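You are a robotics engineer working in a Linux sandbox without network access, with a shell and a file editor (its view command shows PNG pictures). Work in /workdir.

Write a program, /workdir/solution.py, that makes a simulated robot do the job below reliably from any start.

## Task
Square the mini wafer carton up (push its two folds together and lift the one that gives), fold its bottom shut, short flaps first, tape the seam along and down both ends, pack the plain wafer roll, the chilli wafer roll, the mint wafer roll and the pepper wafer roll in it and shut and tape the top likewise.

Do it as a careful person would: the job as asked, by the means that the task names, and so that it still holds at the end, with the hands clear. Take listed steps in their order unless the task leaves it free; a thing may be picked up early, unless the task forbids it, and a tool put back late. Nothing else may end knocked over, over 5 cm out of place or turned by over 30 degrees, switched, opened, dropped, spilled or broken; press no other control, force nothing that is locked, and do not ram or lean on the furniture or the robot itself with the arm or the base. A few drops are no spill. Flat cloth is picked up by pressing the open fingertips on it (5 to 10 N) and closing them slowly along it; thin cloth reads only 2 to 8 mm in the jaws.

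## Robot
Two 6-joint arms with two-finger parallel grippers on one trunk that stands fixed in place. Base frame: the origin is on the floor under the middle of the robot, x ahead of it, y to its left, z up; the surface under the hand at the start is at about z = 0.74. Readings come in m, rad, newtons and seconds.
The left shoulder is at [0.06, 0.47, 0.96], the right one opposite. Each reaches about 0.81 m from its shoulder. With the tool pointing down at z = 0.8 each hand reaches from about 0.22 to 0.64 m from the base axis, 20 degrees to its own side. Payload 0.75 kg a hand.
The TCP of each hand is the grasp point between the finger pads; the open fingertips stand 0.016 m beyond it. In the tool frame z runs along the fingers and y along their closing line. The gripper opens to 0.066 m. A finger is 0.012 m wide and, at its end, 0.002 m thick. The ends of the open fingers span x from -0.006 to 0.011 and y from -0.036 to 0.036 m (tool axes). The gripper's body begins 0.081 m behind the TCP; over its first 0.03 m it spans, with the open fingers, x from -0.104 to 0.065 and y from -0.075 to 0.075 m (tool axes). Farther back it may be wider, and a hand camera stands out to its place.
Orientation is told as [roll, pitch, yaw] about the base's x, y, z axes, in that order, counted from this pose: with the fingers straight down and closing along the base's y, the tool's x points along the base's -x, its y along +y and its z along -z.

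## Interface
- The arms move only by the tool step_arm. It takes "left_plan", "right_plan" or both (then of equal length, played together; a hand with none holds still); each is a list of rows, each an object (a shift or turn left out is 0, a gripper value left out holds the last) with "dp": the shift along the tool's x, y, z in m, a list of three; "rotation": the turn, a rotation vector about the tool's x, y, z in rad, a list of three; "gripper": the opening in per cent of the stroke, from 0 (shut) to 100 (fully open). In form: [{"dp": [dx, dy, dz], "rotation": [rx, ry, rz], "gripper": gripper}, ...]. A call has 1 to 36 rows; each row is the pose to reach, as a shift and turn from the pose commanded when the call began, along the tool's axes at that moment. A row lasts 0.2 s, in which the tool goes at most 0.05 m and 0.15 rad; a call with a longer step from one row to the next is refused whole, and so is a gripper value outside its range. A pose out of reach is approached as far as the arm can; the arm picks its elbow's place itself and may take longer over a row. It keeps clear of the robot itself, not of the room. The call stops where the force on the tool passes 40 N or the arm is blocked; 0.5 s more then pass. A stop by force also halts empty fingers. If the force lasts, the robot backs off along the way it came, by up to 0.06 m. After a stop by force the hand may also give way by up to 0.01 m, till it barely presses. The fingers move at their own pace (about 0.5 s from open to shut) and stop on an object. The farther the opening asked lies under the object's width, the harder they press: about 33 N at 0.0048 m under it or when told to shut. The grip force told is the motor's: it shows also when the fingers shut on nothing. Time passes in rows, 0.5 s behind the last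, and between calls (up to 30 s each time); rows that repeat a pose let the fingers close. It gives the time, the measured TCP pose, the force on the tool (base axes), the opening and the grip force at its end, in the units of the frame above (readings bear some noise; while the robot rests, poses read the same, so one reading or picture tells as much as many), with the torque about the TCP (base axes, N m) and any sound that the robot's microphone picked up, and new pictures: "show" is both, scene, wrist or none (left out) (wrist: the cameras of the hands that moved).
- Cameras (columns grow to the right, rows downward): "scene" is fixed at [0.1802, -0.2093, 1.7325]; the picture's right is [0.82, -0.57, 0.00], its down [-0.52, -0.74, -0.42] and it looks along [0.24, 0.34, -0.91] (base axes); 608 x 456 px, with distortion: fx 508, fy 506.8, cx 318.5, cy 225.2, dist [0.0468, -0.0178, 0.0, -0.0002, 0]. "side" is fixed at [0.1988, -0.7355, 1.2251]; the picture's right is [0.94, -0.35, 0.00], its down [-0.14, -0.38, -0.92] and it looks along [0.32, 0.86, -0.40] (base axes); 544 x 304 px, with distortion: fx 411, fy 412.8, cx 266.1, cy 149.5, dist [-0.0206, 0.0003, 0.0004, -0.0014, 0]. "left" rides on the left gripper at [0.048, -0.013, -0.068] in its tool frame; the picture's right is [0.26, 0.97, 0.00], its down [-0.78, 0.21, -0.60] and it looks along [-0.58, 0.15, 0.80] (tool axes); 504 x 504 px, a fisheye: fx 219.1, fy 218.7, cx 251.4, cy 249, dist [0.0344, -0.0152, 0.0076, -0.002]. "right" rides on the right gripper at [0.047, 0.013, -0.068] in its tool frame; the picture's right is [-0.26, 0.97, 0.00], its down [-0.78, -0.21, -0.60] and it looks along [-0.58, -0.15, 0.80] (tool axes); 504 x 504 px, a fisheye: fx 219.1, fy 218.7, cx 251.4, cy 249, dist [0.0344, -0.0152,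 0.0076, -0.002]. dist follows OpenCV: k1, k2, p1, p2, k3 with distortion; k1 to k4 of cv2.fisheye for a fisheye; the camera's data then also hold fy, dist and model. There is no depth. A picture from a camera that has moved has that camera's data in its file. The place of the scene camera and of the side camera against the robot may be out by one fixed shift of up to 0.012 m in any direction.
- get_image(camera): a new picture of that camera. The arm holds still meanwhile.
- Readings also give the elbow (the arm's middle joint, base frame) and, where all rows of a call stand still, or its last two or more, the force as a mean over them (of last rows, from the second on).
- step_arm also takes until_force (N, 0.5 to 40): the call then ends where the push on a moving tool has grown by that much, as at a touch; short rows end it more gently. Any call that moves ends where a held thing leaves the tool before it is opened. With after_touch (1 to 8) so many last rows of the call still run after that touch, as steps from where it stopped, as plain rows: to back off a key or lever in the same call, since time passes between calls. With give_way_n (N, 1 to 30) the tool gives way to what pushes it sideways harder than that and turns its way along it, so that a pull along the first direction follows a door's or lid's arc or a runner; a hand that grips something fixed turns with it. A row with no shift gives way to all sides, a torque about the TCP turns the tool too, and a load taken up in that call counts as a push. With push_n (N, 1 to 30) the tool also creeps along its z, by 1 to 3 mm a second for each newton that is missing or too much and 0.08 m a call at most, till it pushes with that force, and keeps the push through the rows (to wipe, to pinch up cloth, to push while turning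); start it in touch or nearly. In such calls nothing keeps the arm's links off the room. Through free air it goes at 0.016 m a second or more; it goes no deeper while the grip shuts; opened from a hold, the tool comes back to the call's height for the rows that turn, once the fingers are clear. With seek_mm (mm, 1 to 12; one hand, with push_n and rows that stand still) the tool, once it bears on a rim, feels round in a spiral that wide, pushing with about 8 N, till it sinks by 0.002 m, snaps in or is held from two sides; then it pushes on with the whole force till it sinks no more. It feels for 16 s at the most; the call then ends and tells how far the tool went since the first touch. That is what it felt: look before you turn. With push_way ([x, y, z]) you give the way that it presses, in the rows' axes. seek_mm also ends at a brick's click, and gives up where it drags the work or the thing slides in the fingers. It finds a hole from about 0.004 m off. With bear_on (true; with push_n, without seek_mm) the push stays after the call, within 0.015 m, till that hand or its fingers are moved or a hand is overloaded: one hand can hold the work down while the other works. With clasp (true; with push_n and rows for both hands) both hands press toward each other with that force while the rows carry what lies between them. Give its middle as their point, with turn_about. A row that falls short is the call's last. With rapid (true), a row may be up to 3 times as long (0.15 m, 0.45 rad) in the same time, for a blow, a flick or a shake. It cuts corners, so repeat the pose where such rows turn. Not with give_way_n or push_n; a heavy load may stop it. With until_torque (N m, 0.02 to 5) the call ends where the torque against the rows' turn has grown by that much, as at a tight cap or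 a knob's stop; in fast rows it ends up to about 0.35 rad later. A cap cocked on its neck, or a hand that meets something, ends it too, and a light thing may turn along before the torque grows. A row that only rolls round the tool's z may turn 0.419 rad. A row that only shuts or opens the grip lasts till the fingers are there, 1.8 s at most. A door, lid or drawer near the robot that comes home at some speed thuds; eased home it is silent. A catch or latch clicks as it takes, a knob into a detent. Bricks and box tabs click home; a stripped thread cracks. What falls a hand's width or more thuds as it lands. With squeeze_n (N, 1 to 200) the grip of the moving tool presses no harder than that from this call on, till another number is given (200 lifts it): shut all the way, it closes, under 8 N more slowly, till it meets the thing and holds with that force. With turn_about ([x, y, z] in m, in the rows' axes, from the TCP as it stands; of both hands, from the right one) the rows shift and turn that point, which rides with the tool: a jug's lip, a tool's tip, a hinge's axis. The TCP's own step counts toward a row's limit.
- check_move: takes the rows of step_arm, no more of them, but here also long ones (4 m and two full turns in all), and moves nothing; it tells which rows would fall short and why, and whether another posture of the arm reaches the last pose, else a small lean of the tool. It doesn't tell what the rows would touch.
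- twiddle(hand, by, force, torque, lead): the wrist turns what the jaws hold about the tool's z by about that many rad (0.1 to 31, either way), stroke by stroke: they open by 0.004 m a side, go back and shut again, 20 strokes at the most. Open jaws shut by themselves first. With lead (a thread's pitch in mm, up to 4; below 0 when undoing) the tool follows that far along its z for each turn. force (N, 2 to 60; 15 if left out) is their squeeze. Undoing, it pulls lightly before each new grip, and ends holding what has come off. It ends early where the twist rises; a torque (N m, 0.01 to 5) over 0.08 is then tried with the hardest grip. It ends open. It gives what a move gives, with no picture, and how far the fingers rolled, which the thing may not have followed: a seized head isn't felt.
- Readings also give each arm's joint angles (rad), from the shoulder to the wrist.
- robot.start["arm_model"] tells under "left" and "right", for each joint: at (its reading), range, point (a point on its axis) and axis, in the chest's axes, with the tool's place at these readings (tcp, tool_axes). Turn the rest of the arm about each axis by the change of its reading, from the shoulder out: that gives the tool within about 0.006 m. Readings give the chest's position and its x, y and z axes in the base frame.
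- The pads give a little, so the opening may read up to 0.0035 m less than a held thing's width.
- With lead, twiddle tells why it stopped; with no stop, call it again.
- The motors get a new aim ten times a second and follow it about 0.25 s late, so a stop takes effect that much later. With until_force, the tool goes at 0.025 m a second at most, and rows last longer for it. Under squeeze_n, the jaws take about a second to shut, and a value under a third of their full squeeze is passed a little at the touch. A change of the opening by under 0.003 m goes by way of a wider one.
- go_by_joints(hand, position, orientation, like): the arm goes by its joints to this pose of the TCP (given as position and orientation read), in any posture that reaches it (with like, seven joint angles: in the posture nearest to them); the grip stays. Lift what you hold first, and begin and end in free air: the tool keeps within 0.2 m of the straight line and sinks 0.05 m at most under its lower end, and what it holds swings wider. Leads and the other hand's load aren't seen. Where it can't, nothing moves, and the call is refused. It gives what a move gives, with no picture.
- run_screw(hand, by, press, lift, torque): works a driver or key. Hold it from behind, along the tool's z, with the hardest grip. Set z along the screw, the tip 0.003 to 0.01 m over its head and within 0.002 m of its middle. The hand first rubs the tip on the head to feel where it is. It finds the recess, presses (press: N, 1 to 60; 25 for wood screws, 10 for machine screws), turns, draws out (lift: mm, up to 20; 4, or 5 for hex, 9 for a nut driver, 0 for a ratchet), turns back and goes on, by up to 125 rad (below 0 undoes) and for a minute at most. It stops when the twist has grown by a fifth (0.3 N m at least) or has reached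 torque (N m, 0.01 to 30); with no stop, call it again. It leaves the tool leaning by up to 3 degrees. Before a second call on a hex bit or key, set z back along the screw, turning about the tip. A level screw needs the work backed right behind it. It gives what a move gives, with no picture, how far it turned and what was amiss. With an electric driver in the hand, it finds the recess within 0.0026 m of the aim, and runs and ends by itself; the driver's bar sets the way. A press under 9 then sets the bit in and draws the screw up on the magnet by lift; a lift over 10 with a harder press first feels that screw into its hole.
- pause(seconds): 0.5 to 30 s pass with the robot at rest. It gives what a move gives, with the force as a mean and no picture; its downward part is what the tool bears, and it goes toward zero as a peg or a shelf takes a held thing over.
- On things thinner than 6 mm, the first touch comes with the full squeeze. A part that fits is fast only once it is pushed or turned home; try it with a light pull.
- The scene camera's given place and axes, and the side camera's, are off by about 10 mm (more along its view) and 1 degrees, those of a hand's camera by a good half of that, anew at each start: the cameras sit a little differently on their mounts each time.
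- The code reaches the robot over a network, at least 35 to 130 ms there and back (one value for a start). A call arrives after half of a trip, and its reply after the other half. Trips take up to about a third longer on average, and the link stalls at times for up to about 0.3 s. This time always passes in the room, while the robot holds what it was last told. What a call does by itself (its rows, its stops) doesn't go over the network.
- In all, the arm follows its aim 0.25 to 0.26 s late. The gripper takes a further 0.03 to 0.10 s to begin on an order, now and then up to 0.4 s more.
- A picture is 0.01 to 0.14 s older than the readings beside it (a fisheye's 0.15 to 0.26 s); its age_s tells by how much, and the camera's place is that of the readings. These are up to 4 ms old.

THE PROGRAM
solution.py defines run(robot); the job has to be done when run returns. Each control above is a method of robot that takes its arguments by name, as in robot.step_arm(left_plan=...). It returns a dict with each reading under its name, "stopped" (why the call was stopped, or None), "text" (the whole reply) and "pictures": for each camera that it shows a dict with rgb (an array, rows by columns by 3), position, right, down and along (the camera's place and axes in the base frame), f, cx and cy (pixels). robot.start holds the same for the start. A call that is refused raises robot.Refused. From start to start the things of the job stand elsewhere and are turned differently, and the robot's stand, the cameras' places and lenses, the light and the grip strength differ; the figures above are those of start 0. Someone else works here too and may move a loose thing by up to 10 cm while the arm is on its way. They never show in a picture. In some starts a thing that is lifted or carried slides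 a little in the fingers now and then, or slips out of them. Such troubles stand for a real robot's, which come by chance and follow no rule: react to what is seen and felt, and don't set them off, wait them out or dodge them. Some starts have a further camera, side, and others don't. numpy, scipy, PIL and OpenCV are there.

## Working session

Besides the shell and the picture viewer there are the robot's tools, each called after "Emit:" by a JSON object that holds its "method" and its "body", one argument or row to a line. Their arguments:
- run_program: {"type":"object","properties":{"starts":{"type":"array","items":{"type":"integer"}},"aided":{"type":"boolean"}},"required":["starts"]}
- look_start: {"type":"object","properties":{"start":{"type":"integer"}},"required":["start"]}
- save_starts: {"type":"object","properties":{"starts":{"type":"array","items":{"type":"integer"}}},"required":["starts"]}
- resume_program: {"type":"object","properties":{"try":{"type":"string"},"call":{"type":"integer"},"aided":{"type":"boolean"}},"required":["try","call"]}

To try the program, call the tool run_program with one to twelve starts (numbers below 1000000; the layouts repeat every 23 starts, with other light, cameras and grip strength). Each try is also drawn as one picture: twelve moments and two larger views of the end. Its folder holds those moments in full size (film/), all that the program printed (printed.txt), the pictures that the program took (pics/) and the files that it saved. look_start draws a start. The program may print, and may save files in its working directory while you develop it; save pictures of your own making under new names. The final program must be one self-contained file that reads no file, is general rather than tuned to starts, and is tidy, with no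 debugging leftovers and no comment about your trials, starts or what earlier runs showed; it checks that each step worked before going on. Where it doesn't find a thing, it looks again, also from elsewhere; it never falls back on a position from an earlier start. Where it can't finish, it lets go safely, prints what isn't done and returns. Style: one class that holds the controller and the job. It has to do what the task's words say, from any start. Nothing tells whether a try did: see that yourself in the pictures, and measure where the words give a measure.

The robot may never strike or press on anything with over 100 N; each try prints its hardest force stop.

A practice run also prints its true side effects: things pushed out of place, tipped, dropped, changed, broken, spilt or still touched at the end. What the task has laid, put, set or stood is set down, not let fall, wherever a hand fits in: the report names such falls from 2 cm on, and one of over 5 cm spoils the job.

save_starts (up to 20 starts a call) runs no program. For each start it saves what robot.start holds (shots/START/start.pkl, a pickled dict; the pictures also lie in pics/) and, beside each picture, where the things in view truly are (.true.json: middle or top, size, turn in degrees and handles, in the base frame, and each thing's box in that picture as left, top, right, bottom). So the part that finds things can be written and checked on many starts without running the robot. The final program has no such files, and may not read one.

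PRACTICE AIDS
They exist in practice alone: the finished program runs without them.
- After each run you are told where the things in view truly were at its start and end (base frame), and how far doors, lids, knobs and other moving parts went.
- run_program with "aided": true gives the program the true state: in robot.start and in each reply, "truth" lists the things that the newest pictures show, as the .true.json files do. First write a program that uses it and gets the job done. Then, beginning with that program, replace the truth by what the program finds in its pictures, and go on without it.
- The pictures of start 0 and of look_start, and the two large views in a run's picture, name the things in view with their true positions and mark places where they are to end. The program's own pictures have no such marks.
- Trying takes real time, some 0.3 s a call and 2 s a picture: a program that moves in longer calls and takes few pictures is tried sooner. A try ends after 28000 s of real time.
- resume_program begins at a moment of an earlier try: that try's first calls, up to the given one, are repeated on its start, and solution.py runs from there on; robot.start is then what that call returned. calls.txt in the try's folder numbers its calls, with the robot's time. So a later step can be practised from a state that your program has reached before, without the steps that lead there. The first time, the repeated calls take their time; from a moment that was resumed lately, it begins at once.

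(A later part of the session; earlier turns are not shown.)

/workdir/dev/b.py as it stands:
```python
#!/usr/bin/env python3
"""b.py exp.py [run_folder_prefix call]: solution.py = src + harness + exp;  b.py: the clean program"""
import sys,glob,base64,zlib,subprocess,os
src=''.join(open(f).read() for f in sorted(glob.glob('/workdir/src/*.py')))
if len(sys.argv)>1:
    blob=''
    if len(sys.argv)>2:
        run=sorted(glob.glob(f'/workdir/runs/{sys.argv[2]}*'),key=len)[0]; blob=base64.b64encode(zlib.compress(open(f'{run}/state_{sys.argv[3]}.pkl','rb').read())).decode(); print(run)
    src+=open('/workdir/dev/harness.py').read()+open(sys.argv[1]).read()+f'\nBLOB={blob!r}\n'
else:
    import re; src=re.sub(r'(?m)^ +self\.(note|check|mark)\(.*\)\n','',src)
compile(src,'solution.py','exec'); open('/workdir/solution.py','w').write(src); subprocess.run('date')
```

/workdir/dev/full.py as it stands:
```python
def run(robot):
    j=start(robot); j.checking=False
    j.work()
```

```bash
cd /workdir; ls; wc -l src/*.py; python dev/b.py dev/full.py; python dev/lint.py | tail -20
```

```text
__pycache__
dev
pics
runs
shots
solution.py
src
start0
tmp
   213 src/0_head.py
   239 src/1_motion.py
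   197 src/2_vision.py
   302 src/3_find.py
   180 src/4_square.py
   115 src/5_shut.py
   343 src/6_tape.py
   149 src/7_pack.py
   119 src/8_job.py
  1857 total
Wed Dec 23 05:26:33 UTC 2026
undefined attrs {'truth', 'cams', 'verbose', 'roller', 'log', 'seen', 'fresh', 'check', 'mark', 'checking', '__dict__', 'state', 'describe', 'note'}
unused {'lastreply', 'work', 'moved', 'return_roll', '__init__'}
undefined names set()
never read {None, 'truth', 'get_image', '_', 'log', 'roller', 'verbose', 'time', 'check', 'checking', 'traceback', 'describe', 'note', 'go_on'}
  unused in fold_row {'self'}
  unused in clasp_row {'self'}
  unused in berth_row {'hand'}
  unused in seen {'self'}
  unused in describe {'self'}
  unused in row {'hand'}
  unused in get_image {'s'}
  global? top self
long [1866, 1876, 1882, 1898, 1903, 1915, 1916, 1917, 1924, 1931, 1938, 1943, 1944] 1951 lines
```

```bash
cd /workdir; diff -r /tmp/src_122 src; cat src/7_pack.py
```

```text
diff -r /tmp/src_122/1_motion.py src/1_motion.py
124,125c124
<             short = any(distance(self.read_pose(hand), self.sent[hand])[0] > 0.04 and not push[hand].any()
<                         for hand in plans)
---
>             short = any(distance(self.pose(hand), self.aim[hand])[0] > 0.04 and not push[hand].any() for hand in plans)
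diff -r /tmp/src_122/6_tape.py src/6_tape.py
257c257,258
<         and aimed anew for each harder press. Tells whether tape was drawn on the way down."""
---
>         and aimed anew for each harder press. It rolls down harder still, unless it has begun to pry the fingers open.
>         Tells whether tape was drawn on the way down."""
278c279
<                 passes.append(roll_down(harder))
---
>                 passes.append(roll_down(harder + 2 - 2 * ramp(self.gap('right'), 0.0235, 0.0265)))
diff -r /tmp/src_122/7_pack.py src/7_pack.py
76,77c76,81
<         """Set the held roll down where it was taken."""
<         self.travel({'left': (pose[0] + Z * 0.15, pose[1], None)})
---
>         """Set the held roll down where it was taken, on an arc that lays it flat if it has swung in the fingers."""
>         position, axes = pose
>         back = unit(axes[:, 0] * [1, 1, 0])
>         rows = [(position + back * (0.05 - 0.07 * cos(angle)) + Z * 0.07 * sin(angle), axes, None)
>                 for angle in range(75, -1, -15)]
>         self.travel({'left': (rows[0][0] + Z * 0.08, axes, None)})
79c83
<             self.move({'left': (*pose, None)}, speed=0.012, hold=2, until_force=14)
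---
>             self.move({'left': rows}, speed=0.012, hold=2, until_force=14)
109c113
<         """Set the held roll down across the carton, and let go only where it has got to the floor."""
---
>         """Set the held roll down across the carton, and let go only where it lies on the floor."""
116c120
<         landed = self.pose('left')[0][2] - self.aim['left'][0][2] < 0.014
---
>         landed = self.pose('left')[0][2] - self.aim['left'][0][2] < 0.014 and self.roll_sits(name)
122c126
<             raise RuntimeError('the roll does not get down to the floor')
---
>             raise RuntimeError(f'the {name} roll does not get down flat on the floor')

    # ------------------------------------------------------------------ packing

    @staticmethod
    def roll_row(middle, along, tilt, up=0.0, gap=None):
        """The left hand round a roll. It leans back along the roll, and by `tilt` round it; tilted far, it takes the
        roll less deep, to keep the lower finger off the table."""
        upright = turn(along, tilt) @ Z
        return (middle + along * 0.022 + upright * (0.008 + 0.004 * ramp(abs(tilt), 18, 27)) + Z * up,
                frame(along * sin(20) - upright * cos(20), -along), gap)

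    def roll_grasp(self, name):
        """The way along a roll and the tilt that leave the hand within reach and clearest of all else. Grasps like
        those that have just missed come last."""
        middle, yaw = self.rolls[name]

        def rows(grasp):
            return [self.roll_row(middle, *grasp, up, STROKE) for up in (0.18, 0.1, 0)]

        def merit(grasp):
            (along, tilt), low = grasp, rows(grasp)[-1]
            _, deck, leaflet, _, box = self.clearance('left', low)
            room = min(deck - 0.008, leaflet, box, self.room(hand_outline(low), but=name), 0.01)
            misses = sum(along @ way > 0 and tilt == angle for way, angle in self.misses)
            return room + 0.02 * min(self.leeway('left', rows(grasp)), 0.45) - 0.0001 * abs(tilt) + 0.001 * along[1] \
                - 0.01 * misses

        grasps = [(heading(yaw + back), tilt) for back in (0, 180) for tilt in range(-27, 28, 9)]
        for grasp in sorted(grasps, key=merit, reverse=True):
            if self.allowed('left', rows(grasp)):
                return grasp
        raise RuntimeError(f'the {name} roll is out of reach')

    def roll_sits(self, name):
        """Whether a roll is felt in the left hand and shows as far back as it belongs, or as the camera sees; held by
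        its end, it would catch on the flaps."""
        (position, axes), (front, rear) = self.pose('left'), self.load['left'].reshape(4, 2, 3).mean(axis=0)
        points = position + self.grid(rear - Y * 0.03, Y * 0.001, unit(front - rear) * 0.001, 61, 40) @ axes.T
        shot = self.snap('left')
        lit = self.tints(shot, points)[2]
        rearmost = lit * (np.cumsum(lit, axis=0) <= 14)
        share = (self.shares(shot, points, [name])[0][..., 0] * rearmost).sum() / (1 + rearmost.sum())
        self.note('sits', name, share, self.gap('left'))
        return 0.04 < self.gap('left') < 0.056 and share > 0.03

    def take_roll(self, name):
        for _ in range(4):
            middle, grasp = self.rolls[name][0], self.roll_grasp(name)
            self.travel({'left': self.roll_row(middle, *grasp, 0.1, STROKE)})
            self.find_roll(name, middle, [self.snap('left')])
            middle, yaw = self.rolls[name]
            along, tilt = heading(yaw) * np.sign(heading(yaw) @ grasp[0]), grasp[1]
            self.note('roll', *middle[:2], yaw, *along[:2], tilt)
            if (np.array(distance(self.aim['left'], self.roll_row(middle, along, tilt, 0.1))) < (0.012, 0.15)).all():
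                break
        else:
            raise RuntimeError(f'the {name} roll does not stay in its place')
        self.misses.append(grasp)
        rows = [self.roll_row(middle, along, tilt, up) for up in (0.05, 0)]
        with contextlib.suppress(RuntimeError):
            self.move({'left': rows}, 0.01, hold=2, until_force=12)
        if self.pose('left')[0][2] > rows[-1][0][2] + 0.006:
            raise RuntimeError(f'the hand does not get down round the {name} roll')
        self.grip('left', 0, squeeze_n=12)
        position, axes = self.aim['left']
        self.load['left'] = slab(middle - position, along * 0.052, np.cross(along, Z) * ROLL_RADIUS,
                                 Z * ROLL_RADIUS) @ axes
        if not self.roll_sits(name):
            self.let_go('left', STROKE)
            raise RuntimeError(f'the {name} roll is not well between the fingers')
        self.put_down['left'] = 'return_roll', (position, axes)
        self.shift({'left': Z * 0.18})
        self.misses = []

    def return_roll(self, pose):
        """Set the held roll down where it was taken, on an arc that lays it flat if it has swung in the fingers."""
        position, axes = pose
        back = unit(axes[:, 0] * [1, 1, 0])
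        rows = [(position + back * (0.05 - 0.07 * cos(angle)) + Z * 0.07 * sin(angle), axes, None)
                for angle in range(75, -1, -15)]
        self.travel({'left': (rows[0][0] + Z * 0.08, axes, None)})
        with contextlib.suppress(RuntimeError):
            self.move({'left': rows}, speed=0.012, hold=2, until_force=14)
        self.let_go('left', STROKE)
        self.shift({'left': Z * 0.15})

    def berth_row(self, hand, spot, up, gap=None):
        """The hand round a roll that lies across the carton, `spot` along it. It tilts so as to clear the end flaps."""
        centre, axes = self.box_frame(self.box)
        across = heading(self.box['yaw'] - 90)
        middle = centre * [1, 1, 0] + axes[:, 0] * spot + across * 0.005 + Z * (TABLE + 2 * CARD + ROLL_RADIUS)
        return self.roll_row(middle, across, 16 * np.sign(spot) * ramp(abs(spot), 0.03, 0.06), up, gap)

    def berth(self):
        """The spot along the carton that is farthest from the packed rolls, and how far it is from them."""
        spots = np.linspace(0.06, -0.06, 61)
        room = [min((abs(spot - other) for other in self.packed.values()), default=1) for spot in spots]
        return spots[np.argmax(room)], max(room)

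    def make_room(self):
        """Put the shut fingers between two packed rolls and open them, so that the rolls go to the carton's ends."""
        spots = sorted(self.packed.values())
        entry, end = min((((low + high) / 2, ROLL_RADIUS * (2 * k + 2 - len(spots)))
                          for k, (low, high) in enumerate(zip(spots, spots[1:]))), key=lambda way: abs(way[0] - way[1]))
        entry = np.clip(entry, -0.06, 0.06)
        self.note('room', entry, end)
        self.sweep(self.berth_row, [(0, 0.17, 0), (entry * 0.6, 0.14, 0), (entry, 0.05, 0)], 4, ['left'])
        self.sweep(self.berth_row, [(entry, 0.05, 0), (entry, 0.002, 0), (end, 0.002, 0.02), (end, 0.002, STROKE)], 7,
                   ['left'], hold=3)
        self.sweep(self.berth_row, [(end, 0.002, 0.05), (end, 0.06, 0.05), (0, 0.17, STROKE)], 4, ['left'])

    def lay_roll(self, name):
        """Set the held roll down across the carton, and let go only where it lies on the floor."""
        spot = self.berth()[0]
        self.note('berth', *self.berth())
        self.approach_box(lambda hand: self.berth_row(hand, spot * 0.6, 0.17), ['left'])
        if not self.roll_sits(name):
            raise RuntimeError(f'the {name} roll has slid in the fingers')
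        self.sweep(self.berth_row, [(spot * 0.6, 0.17), (spot, 0.05), (spot, -0.002)], 8, ['left'], hold=2)
        landed = self.pose('left')[0][2] - self.aim['left'][0][2] < 0.014 and self.roll_sits(name)
        if landed:
            self.let_go('left', 0.058)
        self.shift({'left': Z * 0.045 - heading(self.box['yaw']) * spot * 0.2 * landed}, speed=0.008)
        self.move({'left': [self.berth_row('left', spot * 0.5, 0.11), self.berth_row('left', 0, 0.17)]}, speed=0.015)
        if not landed:
            raise RuntimeError(f'the {name} roll does not get down flat on the floor')

    def see_packed(self):
        """Look down into the carton, and note where along it each roll lies."""
        self.centre_box(PACKING_SITE, 0)
        self.travel({'left': self.berth_row('left', 0, 0.17, STROKE)}, hold=3)
        shots, (centre, axes) = [self.snap('left')], self.box_frame(self.box)
        self.packed = {}
        for name in ROLLS:
            found = self.fit_roll(shots, name, centre, 0.14)
            if found and (np.abs((found[0] - centre) @ axes[:, :2]) < (LENGTH / 2, WIDTH / 2)).all():
                self.packed[name] = float((found[0] - centre) @ axes[:, 0])
        self.note('packed', *self.packed.values())
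        return self.packed

    def pack(self, name):
        for _ in range(2):
            if self.berth()[1] < 0.056:
                self.approach_box(lambda hand: self.berth_row(hand, 0, 0.17, STROKE), ['left'])
                self.make_room()
                self.see_packed()
        self.take_roll(name)
        self.lay_roll(name)
        self.find_box(['right'])
```

Emit:
{"method": "run_program", "body": {
  "starts": [276,278,280,281,282,290],
  "aided": true
}}

```text
start 276: the program ran to its end; ended at 1008 s after 487 calls; force stops 0; side effects: none; picture: runs/129_start276/film.png
truly, at the start (base frame, m): mini wafer carton middle [0.469, 0.064, 0.742], turned -104.0 degrees; plain wafer roll middle [0.23, 0.271, 0.765], turned -89.0 degrees; mini wafer carton inside top [0.435, 0.072, 0.816], turned -104.0 degrees; chilli wafer roll middle [0.305, 0.28, 0.765], turned -93.0 degrees; mint wafer roll middle [0.423, 0.352, 0.765], turned -86.0 degrees; pepper wafer roll middle [0.518, 0.318, 0.765], turned -118.0 degrees; mini wafer carton back bottom flap middle [0.358, -0.058, 0.751], turned to 0.0 degrees (shut 90.0, open 0.0); mini wafer carton right bottom flap middle [0.35, -0.105, 0.744], turned to -0.0 degrees (shut 90.0, open 0.0); mini wafer carton front bottom flap middle [0.393, 0.083, 0.742], turned to 0.0 degrees (shut 90.0, open 0.0); mini wafer carton back wall middle [0.433, -0.077, 0.751], turned to 178.0 degrees (shut 90.0, open 0.0); mini wafer carton left bottom flap middle [0.409, 0.128, 0.748], turned to 0.0 degrees (shut 90.0, open 0.0); mini wafer carton left wall middle [0.48, 0.11, 0.748], turned to 2.0 degrees (shut 90.0, open 0.0); mini wafer carton back top flap middle [0.508, -0.096, 0.751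], turned to 0.0 degrees (shut 90.0, open 0.0); mini wafer carton front top flap middle [0.544, 0.044, 0.742], turned to 0.0 degrees (shut 90.0, open 0.0); mini wafer carton left top flap middle [0.552, 0.092, 0.748], turned to 0.0 degrees (shut 90.0, open 0.0); red tape gun middle [0.384, -0.326, 0.769], turned 10.0 degrees
truly, at the end (base frame, m): mini wafer carton middle [0.459, -0.035, 0.782], turned -88.0 degrees; plain wafer roll middle [0.385, 0.054, 0.772], turned 4.0 degrees; mini wafer carton inside top [0.385, -0.037, 0.748], turned -88.0 degrees; chilli wafer roll middle [0.391, -0.132, 0.772], turned -177.0 degrees; mint wafer roll middle [0.381, -0.003, 0.769], turned -177.0 degrees; pepper wafer roll middle [0.385, -0.069, 0.769], turned -176.0 degrees; red tape gun middle [0.389, -0.329, 0.769], turned 10.0 degrees; mini wafer carton right wall middle [0.388, -0.16, 0.782], turned to 89.1 degrees (shut 90.0, open 0.0); mini wafer carton right top flap middle [0.387, -0.123, 0.819], turned to 89.9 degrees (shut 90.0, open 0.0); mini wafer carton right bottom flap middle [0.387, -0.123, 0.745], turned to 89.7 degrees (shut 90.0, open 0.0); mini wafer carton left wall middle [0.381, 0.083, 0.782], turned to 89.1 degrees (shut 90.0, open 0.0); mini wafer carton back top flap middle [0.347, -0.041, 0.823], turned to 90.0 degrees (shut 90.0, open 0.0); mini wafer carton left top flap middle [0.383, 0.046, 0.819], turned to 89.9 degrees (shut 90.0, open 0.0)
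truly, parts that move: mini wafer carton back bottom flap turns from 90 (shut) to 0 (open) degrees: 0 at the start, 0 to 90.3 on the way, 90 at the end; mini wafer carton right bottom flap turns from 90 (shut) to 0 (open) degrees: -0 at the start, -0 to 106.4 on the way, 89.7 at the end; mini wafer carton front bottom flap turns from 90 (shut) to 0 (open) degrees: 0 at the start, 0 to 90.3 on the way, 90 at the end; mini wafer carton back wall turns from 90 (shut) to 0 (open) degrees: 178 at the start, 45 to 178 on the way, 90.9 at the end; mini wafer carton left bottom flap turns from 90 (shut) to 0 (open) degrees: 0 at the start, 0 to 106.9 on the way, 89.7 at the end; mini wafer carton left wall turns from 90 (shut) to 0 (open) degrees: 2 at the start, 2 to 135 on the way, 89.1 at the end; mini wafer carton back top flap turns from 90 (shut) to 0 (open) degrees: 0 at the start, -2.5 to 90.3 on the way, 90 at the end; mini wafer carton front top flap turns from 90 (shut) to 0 (open) degrees: 0 at the start, -1.3 to 90.3 on the way, 90.3 at the end
Trouble while trying to tape the bottom: the right arm finds no free way.
#338 shut_flaps |r 415,-66,839 e=0,0,0 F=2,0,4 g=36/0  STOP stopped in row 14 (right hand): the held thing left the tool; the comm
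Trouble while trying to fold the long top flaps: stopped in row 14 (right hand): the held thing left the tool; the commanded pose is now the measured one.
#388 take_gun |r 371,-351,852 e=0,0,0 F=1,0,1 g=0/7  STOP stopped in row 11 (right hand): the held thing left the tool; the comm
Trouble while trying to tape the top: stopped in row 11 (right hand): the held thing left the tool; the commanded pose is now the measured one.
The carton is packed and taped.

start 278: the program ran to its end; ended at 959 s after 443 calls; force stops 0; side effects: none; picture: runs/129_start278/film.png
truly, at the start (base frame, m): mini wafer carton middle [0.383, 0.056, 0.742], turned -93.0 degrees; plain wafer roll middle [0.294, 0.248, 0.765], turned -81.0 degrees; mini wafer carton inside top [0.348, 0.058, 0.816], turned -93.0 degrees; chilli wafer roll middle [0.374, 0.277, 0.765], turned -94.0 degrees; mint wafer roll middle [0.474, 0.311, 0.765], turned -102.0 degrees; pepper wafer roll middle [0.571, 0.319, 0.765], turned -104.0 degrees; mini wafer carton front bottom flap middle [0.305, 0.06, 0.742], turned to 0.0 degrees (shut 90.0, open 0.0); mini wafer carton left bottom flap middle [0.311, 0.107, 0.748], turned to 0.0 degrees (shut 90.0, open 0.0); mini wafer carton back bottom flap middle [0.299, -0.085, 0.751], turned to 0.0 degrees (shut 90.0, open 0.0); mini wafer carton left wall middle [0.385, 0.104, 0.748], turned to 2.0 degrees (shut 90.0, open 0.0); mini wafer carton back wall middle [0.376, -0.089, 0.751], turned to 178.0 degrees (shut 90.0, open 0.0); mini wafer carton right bottom flap middle [0.3, -0.133, 0.744], turned to -0.0 degrees (shut 90.0, open 0.0); mini wafer carton front top flap middle [0.46, 0.052, 0.742], turned to 0.0 degrees (shut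 90.0, open 0.0); mini wafer carton left top flap middle [0.459, 0.1, 0.748], turned to 0.0 degrees (shut 90.0, open 0.0); mini wafer carton right wall middle [0.374, -0.137, 0.744], turned to 2.0 degrees (shut 90.0, open 0.0); mini wafer carton back top flap middle [0.454, -0.092, 0.751], turned to 0.0 degrees (shut 90.0, open 0.0)
truly, at the end (base frame, m): mini wafer carton middle [0.459, -0.035, 0.782], turned -89.0 degrees; plain wafer roll middle [0.386, 0.057, 0.772], turned -178.0 degrees; mini wafer carton inside top [0.385, -0.036, 0.748], turned -89.0 degrees; chilli wafer roll middle [0.392, -0.128, 0.772], turned -180.0 degrees; mint wafer roll middle [0.387, -0.069, 0.769], turned -178.0 degrees; pepper wafer roll middle [0.385, -0.005, 0.769], turned -179.0 degrees; red tape gun middle [0.444, -0.382, 0.769], turned 5.0 degrees; mini wafer carton right wall middle [0.387, -0.159, 0.782], turned to 88.7 degrees (shut 90.0, open 0.0); mini wafer carton right top flap middle [0.386, -0.122, 0.819], turned to 89.9 degrees (shut 90.0, open 0.0); mini wafer carton right bottom flap middle [0.386, -0.122, 0.745], turned to 89.7 degrees (shut 90.0, open 0.0); mini wafer carton left wall middle [0.383, 0.084, 0.782], turned to 88.7 degrees (shut 90.0, open 0.0); mini wafer carton back top flap middle [0.348, -0.039, 0.823], turned to 90.0 degrees (shut 90.0, open 0.0); mini wafer carton left top flap middle [0.384, 0.048, 0.819], turned to 89.9 degrees (shut 90.0, open 0.0)
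truly, parts that move: mini wafer carton front bottom flap turns from 90 (shut) to 0 (open) degrees: 0 at the start, -1.3 to 90.3 on the way, 90 at the end; mini wafer carton left bottom flap turns from 90 (shut) to 0 (open) degrees: 0 at the start, 0 to 107.3 on the way, 89.7 at the end; mini wafer carton back bottom flap turns from 90 (shut) to 0 (open) degrees: 0 at the start, -1.5 to 90.3 on the way, 90 at the end; mini wafer carton left wall turns from 90 (shut) to 0 (open) degrees: 2 at the start, 2 to 135 on the way, 88.7 at the end; mini wafer carton back wall turns from 90 (shut) to 0 (open) degrees: 178 at the start, 45 to 178 on the way, 91.3 at the end; mini wafer carton right bottom flap turns from 90 (shut) to 0 (open) degrees: -0 at the start, -0 to 106.3 on the way, 89.7 at the end; mini wafer carton front top flap turns from 90 (shut) to 0 (open) degrees: 0 at the start, -1.3 to 90.3 on the way, 90.3 at the end; mini wafer carton left top flap turns from 90 (shut) to 0 (open) degrees: 0 at the start, 0 to 107.2 on the way, 89.9 at the end
Trouble while trying to pack the pepper roll: the pepper roll is not well between the fingers.
The carton is packed and taped.

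start 280: the program ran to its end; ended at 1076 s after 528 calls; force stops 0; side effects: none; picture: runs/129_start280/film.png
truly, at the start (base frame, m): mini wafer carton middle [0.409, 0.062, 0.742], turned -86.0 degrees; plain wafer roll middle [0.289, 0.249, 0.765], turned -86.0 degrees; mini wafer carton inside top [0.374, 0.06, 0.816], turned -86.0 degrees; chilli wafer roll middle [0.374, 0.285, 0.765], turned -81.0 degrees; mint wafer roll middle [0.456, 0.307, 0.765], turned -95.0 degrees; pepper wafer roll middle [0.575, 0.256, 0.765], turned -118.0 degrees; mini wafer carton back bottom flap middle [0.341, -0.088, 0.751], turned to 0.0 degrees (shut 90.0, open 0.0); mini wafer carton front bottom flap middle [0.331, 0.057, 0.742], turned to 0.0 degrees (shut 90.0, open 0.0); mini wafer carton left bottom flap middle [0.332, 0.105, 0.748], turned to 0.0 degrees (shut 90.0, open 0.0); mini wafer carton back wall middle [0.418, -0.083, 0.751], turned to 178.0 degrees (shut 90.0, open 0.0); mini wafer carton right bottom flap middle [0.348, -0.135, 0.744], turned to -0.0 degrees (shut 90.0, open 0.0); mini wafer carton left wall middle [0.406, 0.109, 0.748], turned to 2.0 degrees (shut 90.0, open 0.0); mini wafer carton back top flap middle [0.496, -0.078, 0.751], turned to 0.0 degrees (shut 90.0, open 0.0); mini wafer carton front top flap middle [0.486, 0.067, 0.742], turned to 0.0 degrees (shut 90.0, open 0.0); mini wafer carton left top flap middle [0.479, 0.114, 0.748], turned to 0.0 degrees (shut 90.0, open 0.0)
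truly, at the end (base frame, m): mini wafer carton middle [0.455, -0.036, 0.782], turned -89.0 degrees; plain wafer roll middle [0.377, 0.056, 0.772], turned -178.0 degrees; mini wafer carton inside top [0.38, -0.037, 0.748], turned -89.0 degrees; chilli wafer roll middle [0.382, -0.132, 0.772], turned 180.0 degrees; mint wafer roll middle [0.379, -0.07, 0.769], turned -179.0 degrees; pepper wafer roll middle [0.382, -0.008, 0.769], turned -179.0 degrees; red tape gun middle [0.446, -0.386, 0.769], turned 0.0 degrees; mini wafer carton right wall middle [0.381, -0.16, 0.782], turned to 88.5 degrees (shut 90.0, open 0.0); mini wafer carton right top flap middle [0.38, -0.123, 0.819], turned to 89.9 degrees (shut 90.0, open 0.0); mini wafer carton right bottom flap middle [0.38, -0.123, 0.745], turned to 89.7 degrees (shut 90.0, open 0.0); mini wafer carton left wall middle [0.379, 0.083, 0.782], turned to 88.5 degrees (shut 90.0, open 0.0); mini wafer carton back top flap middle [0.343, -0.041, 0.823], turned to 90.0 degrees (shut 90.0, open 0.0); mini wafer carton left top flap middle [0.38, 0.046, 0.819], turned to 89.9 degrees (shut 90.0, open 0.0)
truly, parts that move: mini wafer carton back bottom flap turns from 90 (shut) to 0 (open) degrees: 0 at the start, 0 to 90.3 on the way, 90 at the end; mini wafer carton front bottom flap turns from 90 (shut) to 0 (open) degrees: 0 at the start, 0 to 90.3 on the way, 90 at the end; mini wafer carton left bottom flap turns from 90 (shut) to 0 (open) degrees: 0 at the start, 0 to 106.9 on the way, 89.7 at the end; mini wafer carton back wall turns from 90 (shut) to 0 (open) degrees: 178 at the start, 45 to 178 on the way, 91.5 at the end; mini wafer carton right bottom flap turns from 90 (shut) to 0 (open) degrees: -0 at the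 start, -0 to 105.4 on the way, 89.7 at the end; mini wafer carton left wall turns from 90 (shut) to 0 (open) degrees: 2 at the start, 2 to 135 on the way, 88.5 at the end; mini wafer carton back top flap turns from 90 (shut) to 0 (open) degrees: 0 at the start, -2.7 to 90.3 on the way, 90 at the end; mini wafer carton front top flap turns from 90 (shut) to 0 (open) degrees: 0 at the start, -1.3 to 90.3 on the way, 90.3 at the end
#408 shut_flaps |r 415,-63,838 e=0,0,0 F=2,1,6 g=36/2  STOP stopped in row 14 (right hand): the held thing left the tool; the comm
Trouble while trying to fold the long top flaps: stopped in row 14 (right hand): the held thing left the tool; the commanded pose is now the measured one.
The carton is packed and taped.

start 281: the program ran to its end; ended at 1061 s after 498 calls; force stops 0; side effects: none; picture: runs/129_start281/film.png
truly, at the start (base frame, m): mini wafer carton middle [0.28, 0.056, 0.742], turned -79.0 degrees; plain wafer roll middle [0.25, 0.296, 0.765], turned -82.0 degrees; mini wafer carton inside top [0.246, 0.049, 0.816], turned -79.0 degrees; chilli wafer roll middle [0.336, 0.269, 0.765], turned -85.0 degrees; mint wafer roll middle [0.425, 0.275, 0.765], turned -80.0 degrees; pepper wafer roll middle [0.524, 0.305, 0.765], turned -82.0 degrees; mini wafer carton left wall middle [0.27, 0.102, 0.748], turned to 2.0 degrees (shut 90.0, open 0.0); mini wafer carton left top flap middle [0.343, 0.117, 0.748], turned to 0.0 degrees (shut 90.0, open 0.0); mini wafer carton front top flap middle [0.356, 0.071, 0.742], turned to 0.0 degrees (shut 90.0, open 0.0); mini wafer carton left bottom flap middle [0.198, 0.088, 0.748], turned to 0.0 degrees (shut 90.0, open 0.0); mini wafer carton front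 bottom flap middle [0.204, 0.04, 0.742], turned to 0.0 degrees (shut 90.0, open 0.0); mini wafer carton back wall middle [0.308, -0.087, 0.751], turned to 178.0 degrees (shut 90.0, open 0.0); mini wafer carton back top flap middle [0.385, -0.071, 0.751], turned to 0.0 degrees (shut 90.0, open 0.0); mini wafer carton back bottom flap middle [0.232, -0.102, 0.751], turned to 0.0 degrees (shut 90.0, open 0.0); mini wafer carton right wall middle [0.318, -0.133, 0.744], turned to 2.0 degrees (shut 90.0, open 0.0); mini wafer carton right top flap middle [0.39, -0.119, 0.744], turned to -0.0 degrees (shut 90.0, open 0.0)
truly, at the end (base frame, m): mini wafer carton middle [0.449, -0.031, 0.782], turned -88.0 degrees; plain wafer roll middle [0.37, 0.055, 0.772], turned -177.0 degrees; mini wafer carton inside top [0.375, -0.033, 0.748], turned -88.0 degrees; chilli wafer roll middle [0.383, -0.129, 0.772], turned -178.0 degrees; mint wafer roll middle [0.379, -0.004, 0.769], turned -177.0 degrees; pepper wafer roll middle [0.379, -0.064, 0.769], turned 5.0 degrees; red tape gun middle [0.392, -0.378, 0.769], turned 5.0 degrees; mini wafer carton right wall middle [0.379, -0.156, 0.782], turned to 89.4 degrees (shut 90.0, open 0.0); mini wafer carton right top flap middle [0.377, -0.119, 0.819], turned to 89.9 degrees (shut 90.0, open 0.0); mini wafer carton right bottom flap middle [0.377, -0.119, 0.745], turned to 89.7 degrees (shut 90.0, open 0.0); mini wafer carton left wall middle [0.371, 0.088, 0.782], turned to 89.4 degrees (shut 90.0, open 0.0); mini wafer carton back top flap middle [0.337, -0.036, 0.823], turned to 90.0 degrees (shut 90.0, open 0.0); mini wafer carton left top flap middle [0.372, 0.051, 0.819], turned to 89.9 degrees (shut 90.0, open 0.0)
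truly, parts that move: mini wafer carton left wall turns from 90 (shut) to 0 (open) degrees: 2 at the start, 2 to 135 on the way, 89.4 at the end; mini wafer carton left top flap turns from 90 (shut) to 0 (open) degrees: 0 at the start, 0 to 107.2 on the way, 89.9 at the end; mini wafer carton front top flap turns from 90 (shut) to 0 (open) degrees: 0 at the start, -2.1 to 90.3 on the way, 90.3 at the end; mini wafer carton left bottom flap turns from 90 (shut) to 0 (open) degrees: 0 at the start, 0 to 107.4 on the way, 89.7 at the end; mini wafer carton front bottom flap turns from 90 (shut) to 0 (open) degrees: 0 at the start, 0 to 90.3 on the way, 90 at the end; mini wafer carton back wall turns from 90 (shut) to 0 (open) degrees: 178 at the start, 45 to 178 on the way, 90.6 at the end; mini wafer carton back top flap turns from 90 (shut) to 0 (open) degrees: 0 at the start, -2.1 to 90.3 on the way, 90 at the end; mini wafer carton back bottom flap turns from 90 (shut) to 0 (open) degrees: 0 at the start, 0 to 90.3 on the way, 90 at the end
#98 shut_flaps |r 411,-126,910 e=0,0,0 F=3,0,5 g=39/0  STOP stopped in row 15 (right hand): the held thing left the tool; the comm
Trouble while trying to fold the long bottom flaps: stopped in row 15 (right hand): the held thing left the tool; the commanded pose is now the measured one.
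Trouble while trying to pack the pepper roll: the carton does not stay in its place.
#375 shut_flaps |r 414,-57,839 e=0,0,0 F=2,-0,5 g=39/0  STOP stopped in row 14 (right hand): the held thing left the tool; the comm
Trouble while trying to fold the long top flaps: stopped in row 14 (right hand): the held thing left the tool; the commanded pose is now the measured one.
The carton is packed and taped.

start 282: the program ran to its end; ended at 886 s after 425 calls; force stops 0; side effects: none; picture: runs/129_start282/film.png
truly, at the start (base frame, m): mini wafer carton middle [0.478, 0.049, 0.742], turned -107.0 degrees; plain wafer roll middle [0.341, 0.245, 0.765], turned -95.0 degrees; mini wafer carton inside top [0.445, 0.059, 0.816], turned -107.0 degrees; chilli wafer roll middle [0.451, 0.276, 0.765], turned -87.0 degrees; mint wafer roll middle [0.522, 0.27, 0.765], turned -89.0 degrees; pepper wafer roll middle [0.626, 0.236, 0.765], turned -108.0 degrees; mini wafer carton back bottom flap middle [0.361, -0.066, 0.751], turned to 0.0 degrees (shut 90.0, open 0.0); mini wafer carton right bottom flap middle [0.351, -0.113, 0.744], turned to -0.0 degrees (shut 90.0, open 0.0); mini wafer carton front bottom flap middle [0.404, 0.072, 0.742], turned to 0.0 degrees (shut 90.0, open 0.0); mini wafer carton back wall middle [0.435, -0.089, 0.751], turned to 178.0 degrees (shut 90.0, open 0.0); mini wafer carton left bottom flap middle [0.422, 0.116, 0.748], turned to 0.0 degrees (shut 90.0, open 0.0); mini wafer carton left wall middle [0.492, 0.095, 0.748], turned to 2.0 degrees (shut 90.0, open 0.0); mini wafer carton back top flap middle [0.509, -0.112, 0.751], turned to 0.0 degrees (shut 90.0, open 0.0); mini wafer carton front top flap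 middle [0.552, 0.026, 0.742], turned to 0.0 degrees (shut 90.0, open 0.0); mini wafer carton left top flap middle [0.563, 0.073, 0.748], turned to 0.0 degrees (shut 90.0, open 0.0)
truly, at the end (base frame, m): mini wafer carton middle [0.457, -0.036, 0.782], turned -89.0 degrees; plain wafer roll middle [0.388, 0.051, 0.772], turned -176.0 degrees; mini wafer carton inside top [0.383, -0.037, 0.748], turned -89.0 degrees; chilli wafer roll middle [0.39, -0.133, 0.772], turned -178.0 degrees; mint wafer roll middle [0.385, -0.002, 0.769], turned -178.0 degrees; pepper wafer roll middle [0.389, -0.07, 0.769], turned -177.0 degrees; red tape gun middle [0.494, -0.385, 0.769], turned 0.0 degrees; mini wafer carton right wall middle [0.384, -0.16, 0.782], turned to 88.5 degrees (shut 90.0, open 0.0); mini wafer carton right top flap middle [0.383, -0.123, 0.819], turned to 89.9 degrees (shut 90.0, open 0.0); mini wafer carton right bottom flap middle [0.383, -0.123, 0.745], turned to 89.7 degrees (shut 90.0, open 0.0); mini wafer carton left wall middle [0.382, 0.083, 0.782], turned to 88.5 degrees (shut 90.0, open 0.0); mini wafer carton back top flap middle [0.346, -0.041, 0.823], turned to 90.0 degrees (shut 90.0, open 0.0); mini wafer carton left top flap middle [0.383, 0.046, 0.819], turned to 89.9 degrees (shut 90.0, open 0.0)
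truly, parts that move: mini wafer carton back bottom flap turns from 90 (shut) to 0 (open) degrees: 0 at the start, 0 to 90.3 on the way, 90 at the end; mini wafer carton right bottom flap turns from 90 (shut) to 0 (open) degrees: -0 at the start, -0 to 106 on the way, 89.7 at the end; mini wafer carton front bottom flap turns from 90 (shut) to 0 (open) degrees: 0 at the start, 0 to 90.3 on the way, 90 at the end; mini wafer carton back wall turns from 90 (shut) to 0 (open) degrees: 178 at the start, 45 to 178 on the way, 91.5 at the end; mini wafer carton left bottom flap turns from 90 (shut) to 0 (open) degrees: 0 at the start, 0 to 107.2 on the way, 89.7 at the end; mini wafer carton left wall turns from 90 (shut) to 0 (open) degrees: 2 at the start, 2 to 135 on the way, 88.5 at the end; mini wafer carton back top flap turns from 90 (shut) to 0 (open) degrees: 0 at the start, -2.3 to 90.3 on the way, 90 at the end; mini wafer carton front top flap turns from 90 (shut) to 0 (open) degrees: 0 at the start, -1.2 to 90.3 on the way, 90.3 at the end
The carton is packed and taped.

start 290: the program ran to its end; ended at 889 s after 416 calls; force stops 0; side effects: none; picture: runs/129_start290/film.png
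truly, at the start (base frame, m): mini wafer carton middle [0.365, 0.032, 0.742], turned -90.0 degrees; plain wafer roll middle [0.25, 0.27, 0.765], turned -88.0 degrees; mini wafer carton inside top [0.33, 0.032, 0.816], turned -90.0 degrees; chilli wafer roll middle [0.336, 0.262, 0.765], turned -93.0 degrees; mint wafer roll middle [0.422, 0.27, 0.765], turned -89.0 degrees; pepper wafer roll middle [0.508, 0.262, 0.765], turned -92.0 degrees; mini wafer carton front bottom flap middle [0.287, 0.032, 0.742], turned to 0.0 degrees (shut 90.0, open 0.0); mini wafer carton left bottom flap middle [0.291, 0.08, 0.748], turned to 0.0 degrees (shut 90.0, open 0.0); mini wafer carton left wall middle [0.365, 0.08, 0.748], turned to 2.0 degrees (shut 90.0, open 0.0); mini wafer carton back bottom flap middle [0.287, -0.112, 0.751], turned to 0.0 degrees (shut 90.0, open 0.0); mini wafer carton back wall middle [0.365, -0.112, 0.751], turned to 178.0 degrees (shut 90.0, open 0.0); mini wafer carton front top flap middle [0.443, 0.032, 0.742], turned to 0.0 degrees (shut 90.0, open 0.0); mini wafer carton left top flap middle [0.439, 0.08, 0.748], turned to 0.0 degrees (shut 90.0, open 0.0); mini wafer carton back top flap middle [0.443, -0.112, 0.751], turned to 0.0 degrees (shut 90.0, open 0.0); red tape gun middle [0.384, -0.376, 0.769], turned 10.0 degrees
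truly, at the end (base frame, m): mini wafer carton middle [0.451, -0.034, 0.782], turned -88.0 degrees; plain wafer roll middle [0.373, 0.054, 0.772], turned -178.0 degrees; mini wafer carton inside top [0.377, -0.037, 0.748], turned -88.0 degrees; chilli wafer roll middle [0.384, -0.132, 0.772], turned -178.0 degrees; mint wafer roll middle [0.376, -0.006, 0.769], turned -177.0 degrees; pepper wafer roll middle [0.375, -0.061, 0.769], turned -179.0 degrees; red tape gun middle [0.393, -0.382, 0.769], turned 3.0 degrees; mini wafer carton right wall middle [0.381, -0.159, 0.782], turned to 89.7 degrees (shut 90.0, open 0.0); mini wafer carton right top flap middle [0.38, -0.122, 0.819], turned to 89.9 degrees (shut 90.0, open 0.0); mini wafer carton left wall middle [0.372, 0.084, 0.782], turned to 89.7 degrees (shut 90.0, open 0.0); mini wafer carton back top flap middle [0.339, -0.039, 0.823], turned to 90.0 degrees (shut 90.0, open 0.0); mini wafer carton left top flap middle [0.374, 0.047, 0.819], turned to 89.9 degrees (shut 90.0, open 0.0)
truly, parts that move: mini wafer carton front bottom flap turns from 90 (shut) to 0 (open) degrees: 0 at the start, 0 to 90.3 on the way, 90 at the end; mini wafer carton left bottom flap turns from 90 (shut) to 0 (open) degrees: 0 at the start, 0 to 106.8 on the way, 89.7 at the end; mini wafer carton left wall turns from 90 (shut) to 0 (open) degrees: 2 at the start, 2 to 135 on the way, 89.7 at the end; mini wafer carton back bottom flap turns from 90 (shut) to 0 (open) degrees: 0 at the start, 0 to 90.3 on the way, 90 at the end; mini wafer carton back wall turns from 90 (shut) to 0 (open) degrees: 178 at the start, 45 to 178 on the way, 90.3 at the end; mini wafer carton front top flap turns from 90 (shut) to 0 (open) degrees: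 0 at the start, -0.7 to 90.3 on the way, 90.3 at the end; mini wafer carton left top flap turns from 90 (shut) to 0 (open) degrees: 0 at the start, 0 to 106.7 on the way, 89.9 at the end; mini wafer carton back top flap turns from 90 (shut) to 0 (open) degrees: 0 at the start, -2.6 to 90.3 on the way, 90 at the end
The carton is packed and taped.
```

```bash
cd /workdir; for s in 276 278 280 281 282 290; do echo == $s; grep -h sits runs/129_start$s/notes.txt | cut -c1-80 | awk '{printf "%s | ", $0} END {print ""}' | sed 's/  */ /g'; done; OMP_NUM_THREADS=1 python dev/tabs.py 129_ | tail -20; cat src/5_shut.py
```

```text
== 276
#243 sits plain 0.752 0.048 | #247 sits plain 0.741 0.048 | #249 sits plain 0.516 0.048 | #263 sits chilli 0.815 0.049 | #267 sits chilli 0.877 0.049 | #269 sits chilli 0.433 0.049 | #283 sits mint 0.808 0.048 | #287 sits mint 0.896 0.048 | #289 sits mint 0.332 0.048 | #310 sits pepper 0.774 0.049 | #314 sits pepper 0.885 0.049 | #316 sits pepper 0.356 0.049 | 
== 278
#218 sits plain 0.759 0.048 | #222 sits plain 0.801 0.048 | #224 sits plain 0.671 0.048 | #238 sits chilli 0.812 0.048 | #242 sits chilli 0.860 0.048 | #244 sits chilli 0.771 0.048 | #258 sits mint 0.710 0.049 | #262 sits mint 0.849 0.049 | #264 sits mint 0.494 0.049 | #285 sits pepper 0.000 0.000 | #308 sits pepper 0.710 0.049 | #312 sits pepper 0.803 0.049 | #314 sits pepper 0.324 0.049 | 
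== 280
#313 sits plain 0.815 0.048 | #317 sits plain 0.770 0.048 | #319 sits plain 0.479 0.048 | #333 sits chilli 0.832 0.048 | #337 sits chilli 0.781 0.048 | #339 sits chilli 0.575 0.048 | #353 sits mint 0.830 0.048 | #357 sits mint 0.831 0.048 | #359 sits mint 0.479 0.048 | #380 sits pepper 0.834 0.048 | #384 sits pepper 0.886 0.048 | #386 sits pepper 0.544 0.048 | 
== 281
#234 sits plain 0.746 0.049 | #238 sits plain 0.701 0.049 | #240 sits plain 0.688 0.049 | #254 sits chilli 0.728 0.048 | #258 sits chilli 0.824 0.048 | #260 sits chilli 0.446 0.048 | #274 sits mint 0.826 0.048 | #278 sits mint 0.872 0.048 | #280 sits mint 0.399 0.048 | #301 sits pepper 0.865 0.049 | #347 sits pepper 0.942 0.048 | #351 sits pepper 0.922 0.048 | #353 sits pepper 0.381 0.048 | 
== 282
#230 sits plain 0.500 0.049 | #234 sits plain 0.853 0.049 | #236 sits plain 0.314 0.049 | #250 sits chilli 0.862 0.048 | #254 sits chilli 0.888 0.048 | #256 sits chilli 0.456 0.048 | #270 sits mint 0.919 0.048 | #274 sits mint 0.918 0.048 | #276 sits mint 0.476 0.048 | #297 sits pepper 0.848 0.049 | #301 sits pepper 0.859 0.049 | #303 sits pepper 0.635 0.048 | 
== 290
#217 sits plain 0.755 0.049 | #221 sits plain 0.814 0.049 | #223 sits plain 0.665 0.049 | #237 sits chilli 0.808 0.049 | #241 sits chilli 0.792 0.049 | #243 sits chilli 0.725 0.049 | #257 sits mint 0.823 0.048 | #261 sits mint 0.821 0.048 | #263 sits mint 0.596 0.048 | #284 sits pepper 0.906 0.048 | #288 sits pepper 0.910 0.048 | #290 sits pepper 0.357 0.048 | 

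    # ------------------------------------------------------------------ shutting the flaps

    def flap_row(self, hand, name, angle, radius=0.055, off=0.004, along=0.0):
        """A shut fingertip `off` the outside of an upper flap that is folded in by `angle`."""
        middle, edge, out = self.box_walls(self.box)[name]
        inward = -heading(self.box['yaw']) * SIDE[hand]
        if name in HANDS:
            hinge, out, axes = middle + Z * SHORT_HINGE, -inward, frame(inward * sin(50) - Z * cos(50), -X)
        else:
            upright = Z * cos(18) + out * sin(18)
            hinge, axes = middle + Z * LONG_HINGE + edge * along, frame(inward * sin(40) - upright * cos(40), upright)
        return tip_at(hinge + (Z * cos(angle) - out * sin(angle)) * radius + (out * cos(angle) + Z * sin(angle)) * off,
                      axes, 0)

    def rim_row(self, hand, aside, lean, twist, gap, out=0.0, up=0.0):
        """A finger that lies over an end's rim, `aside` from its middle, and holds the short flap down. The hand
        leans toward the robot and twists, so that its other finger can fold the far long flap."""
        middle, edge, _ = self.box_walls(self.box)[hand]
        inward, far = -heading(self.box['yaw']) * SIDE[hand], heading(self.box['yaw'] - 90)
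        far, upright = far * cos(lean) + Z * sin(lean), Z * cos(lean) - far * sin(lean)
        fingers, back = inward * sin(54) - upright * cos(54), inward * cos(54) + upright * sin(54)
        across, back = far * cos(twist) + back * sin(twist), back * cos(twist) - far * sin(twist)
        rim = middle + edge * aside + Z * (SHORT_HINGE + up) - inward * out
        return tip_at(rim + fingers * 0.036 + back * 0.0108 + across * (gap / 2 + 0.0117), frame(fingers, back), gap)

    def crease_short_flaps(self):
        """Bend both short flaps well in, so that they spring back only part of the way. This squares the walls."""
        def row(hand, angle, radius=0.05, off=0.004):
            return self.flap_row(hand, hand, angle, radius, off)

        self.centre_box()
        self.approach_box(lambda hand: row(hand, 0, 0.08, 0.05))
        self.expect({'left': 56, 'right': 56, 'shear': max(self.box['shear'], 87)}, {'left': 56}, {'right': 56}, {})
        self.sweep(row, [(0, 0.08, 0.05), (0, 0.05, 0.02), (0, 0.05, 0.004)], 3)
        self.sweep(row, [(0,), (112,)], 14, hold=8)
        self.check('creased')
        self.sweep(row, [(112, 0.05, 0.004), (60, 0.05, 0.02), (40, 0.06, 0.06)], 4)
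        self.find_box()

    def shut_flaps(self):
        """Hold the short flaps down, fold the long ones over them and press these flat."""
        def row(hand, lean, twist, gap, out, up):
            if hand == 'left':
                return self.rim_row(hand, -0.041, 0, 0, 0, out, up)
            return self.rim_row(hand, 0.021, lean, twist, gap, out, up)

        def near(angle, radius, off):
            return self.flap_row('left', 'near', angle, radius, off, -0.065)

        def far(angle, radius, off):
            return self.flap_row('right', 'far', angle, radius, off, -0.085)

        over, down = (8, 12, STROKE, 0.04, 0.07), (8, 12, STROKE, 0, RIM)
        half, most, whole = (25, 25, 0.062, 0, RIM), (37, 34, 0.045, 0, RIM), (39, 35, 0.036, 0, RIM)
        self.centre_box()
        self.approach_box(lambda hand: row(hand, *over))
        across = heading(self.box['yaw'] - 90)
        self.expect({'near': 52, 'far': 52, 'left': 87, 'right': 87}, {'near': 20, 'far': 20})
        self.sweep(row, [over, (8, 12, STROKE, 0.005, 0.03), down], 5)
        self.press(dict.fromkeys(HANDS, -Z * 11))
        self.check('short')
        self.sweep(row, [down, half, most, whole], 4, ['right'])
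        self.check('far')
        self.release({'left': heading(self.box['yaw']) * 0.06 + Z * 0.09})
        self.move({'left': [near(0, 0.11, 0.03), near(0, 0.06, 0.025)]})
        for angles, force in (((0, 15, 30), 5), ((45, 60), 7), ((78,), 8)):
            self.move({'left': [near(angle, 0.053, 0.004) for angle in angles]}, 0.008,
                      push={'left': (across * cos(angles[-1]) - Z * sin(angles[-1])) * force})
            self.check(f'near{angles[-1]}')
        self.sweep(row, [whole, most, half], 3, ['right'], push={'right': 0 * Z})
        self.sweep(row, [half, (25, 25, 0.062, 0.06, 0.045), (25, 25, 0.062, 0.06, 0.12)], 4, ['right'])
        self.move({'left': near(90, 0.053, 0.003)}, 0.005, push={'left': -Z * 12})
        self.feel_shut('left')
        self.check('near90')
        self.travel({'right': far(25, 0.11, 0.03)})
        self.move({'right': far(25, 0.058, 0.012)})
        self.move({'right': [far(angle, 0.055, 0.004) for angle in (35, 50, 70, 90)]}, 0.008, push={'right': -Z * 9})
        self.feel_shut('right')
        self.check('both')
        self.call('pause', seconds=10)
        self.release(dict.fromkeys(HANDS, Z * 0.1))
        self.long_flaps_set = True
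        self.find_box()

    def feel_shut(self, hand):
        """A fingertip that presses on a long flap has to come to rest level with the carton's top."""
        self.note('shut', hand, self.tip(hand)[2] - self.top()[2])
        if abs(self.tip(hand)[2] - self.top()[2]) > 0.008:
            self.long_flaps_set = False
            raise RuntimeError('a long flap does not lie flat')

    def turn_box(self, x, y, yaw, pinch):
        """Take the standing carton between two fingertips, aimed `pinch` into its ends, and slide it round on the
        table. For a long reach, the hands lean farther toward their shoulders; where an end lies by the deck, the
        fingertips keep to the carton's far side."""
        def leaning(stretch, hand, x, y, yaw, out, up):
            bearing, lean = 90 + (yaw - 90) * ({'left': 0.8, 'right': 0.45}[hand] - 0.35 * stretch), 27 + 22 * stretch
            axes = frame(-heading(bearing) * SIDE[hand] * sin(lean) - Z * cos(lean), -Z * SIDE[hand])
            middle = np.array([x, y, self.box['z'] + up]) + heading(yaw - 90) * aside
            return tip_at(middle + heading(yaw) * SIDE[hand] * (END + out), axes, 0)

        def row(hand, *key):
            rows = [leaning(stretch, hand, *key) for stretch in np.linspace(0, 1, 41)]
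            return next((row for row in rows if np.linalg.norm(self.wrist(hand, row)) < 0.585), rows[-1])

        nearest = min(x - abs(cos(yaw)) * END, self.box['x'] - abs(cos(self.box['yaw'])) * END)
        aside = np.clip(2 * (DECK + 0.105 - nearest), 0, 0.06)
        self.approach_box(lambda hand: row(hand, self.box['x'], self.box['y'], self.box['yaw'], 0.035, 0.13))
        start, end = [self.box[key] for key in PLACE], [x, y, yaw]
        self.expect({'x': x, 'y': y, 'yaw': yaw}, {})
        self.sweep(row, [start + [0.035, 0.13], start + [0.025, 0.013], start + [-pinch, 0.013]], 5)
        self.sweep(row, [start + [-pinch, 0.013], end + [-pinch, 0.013]], 18, hold=2)
        self.sweep(row, [end + [-pinch, 0.013], end + [0.025, 0.016], end + [0.035, 0.13]], 4)
        self.find_box()
```

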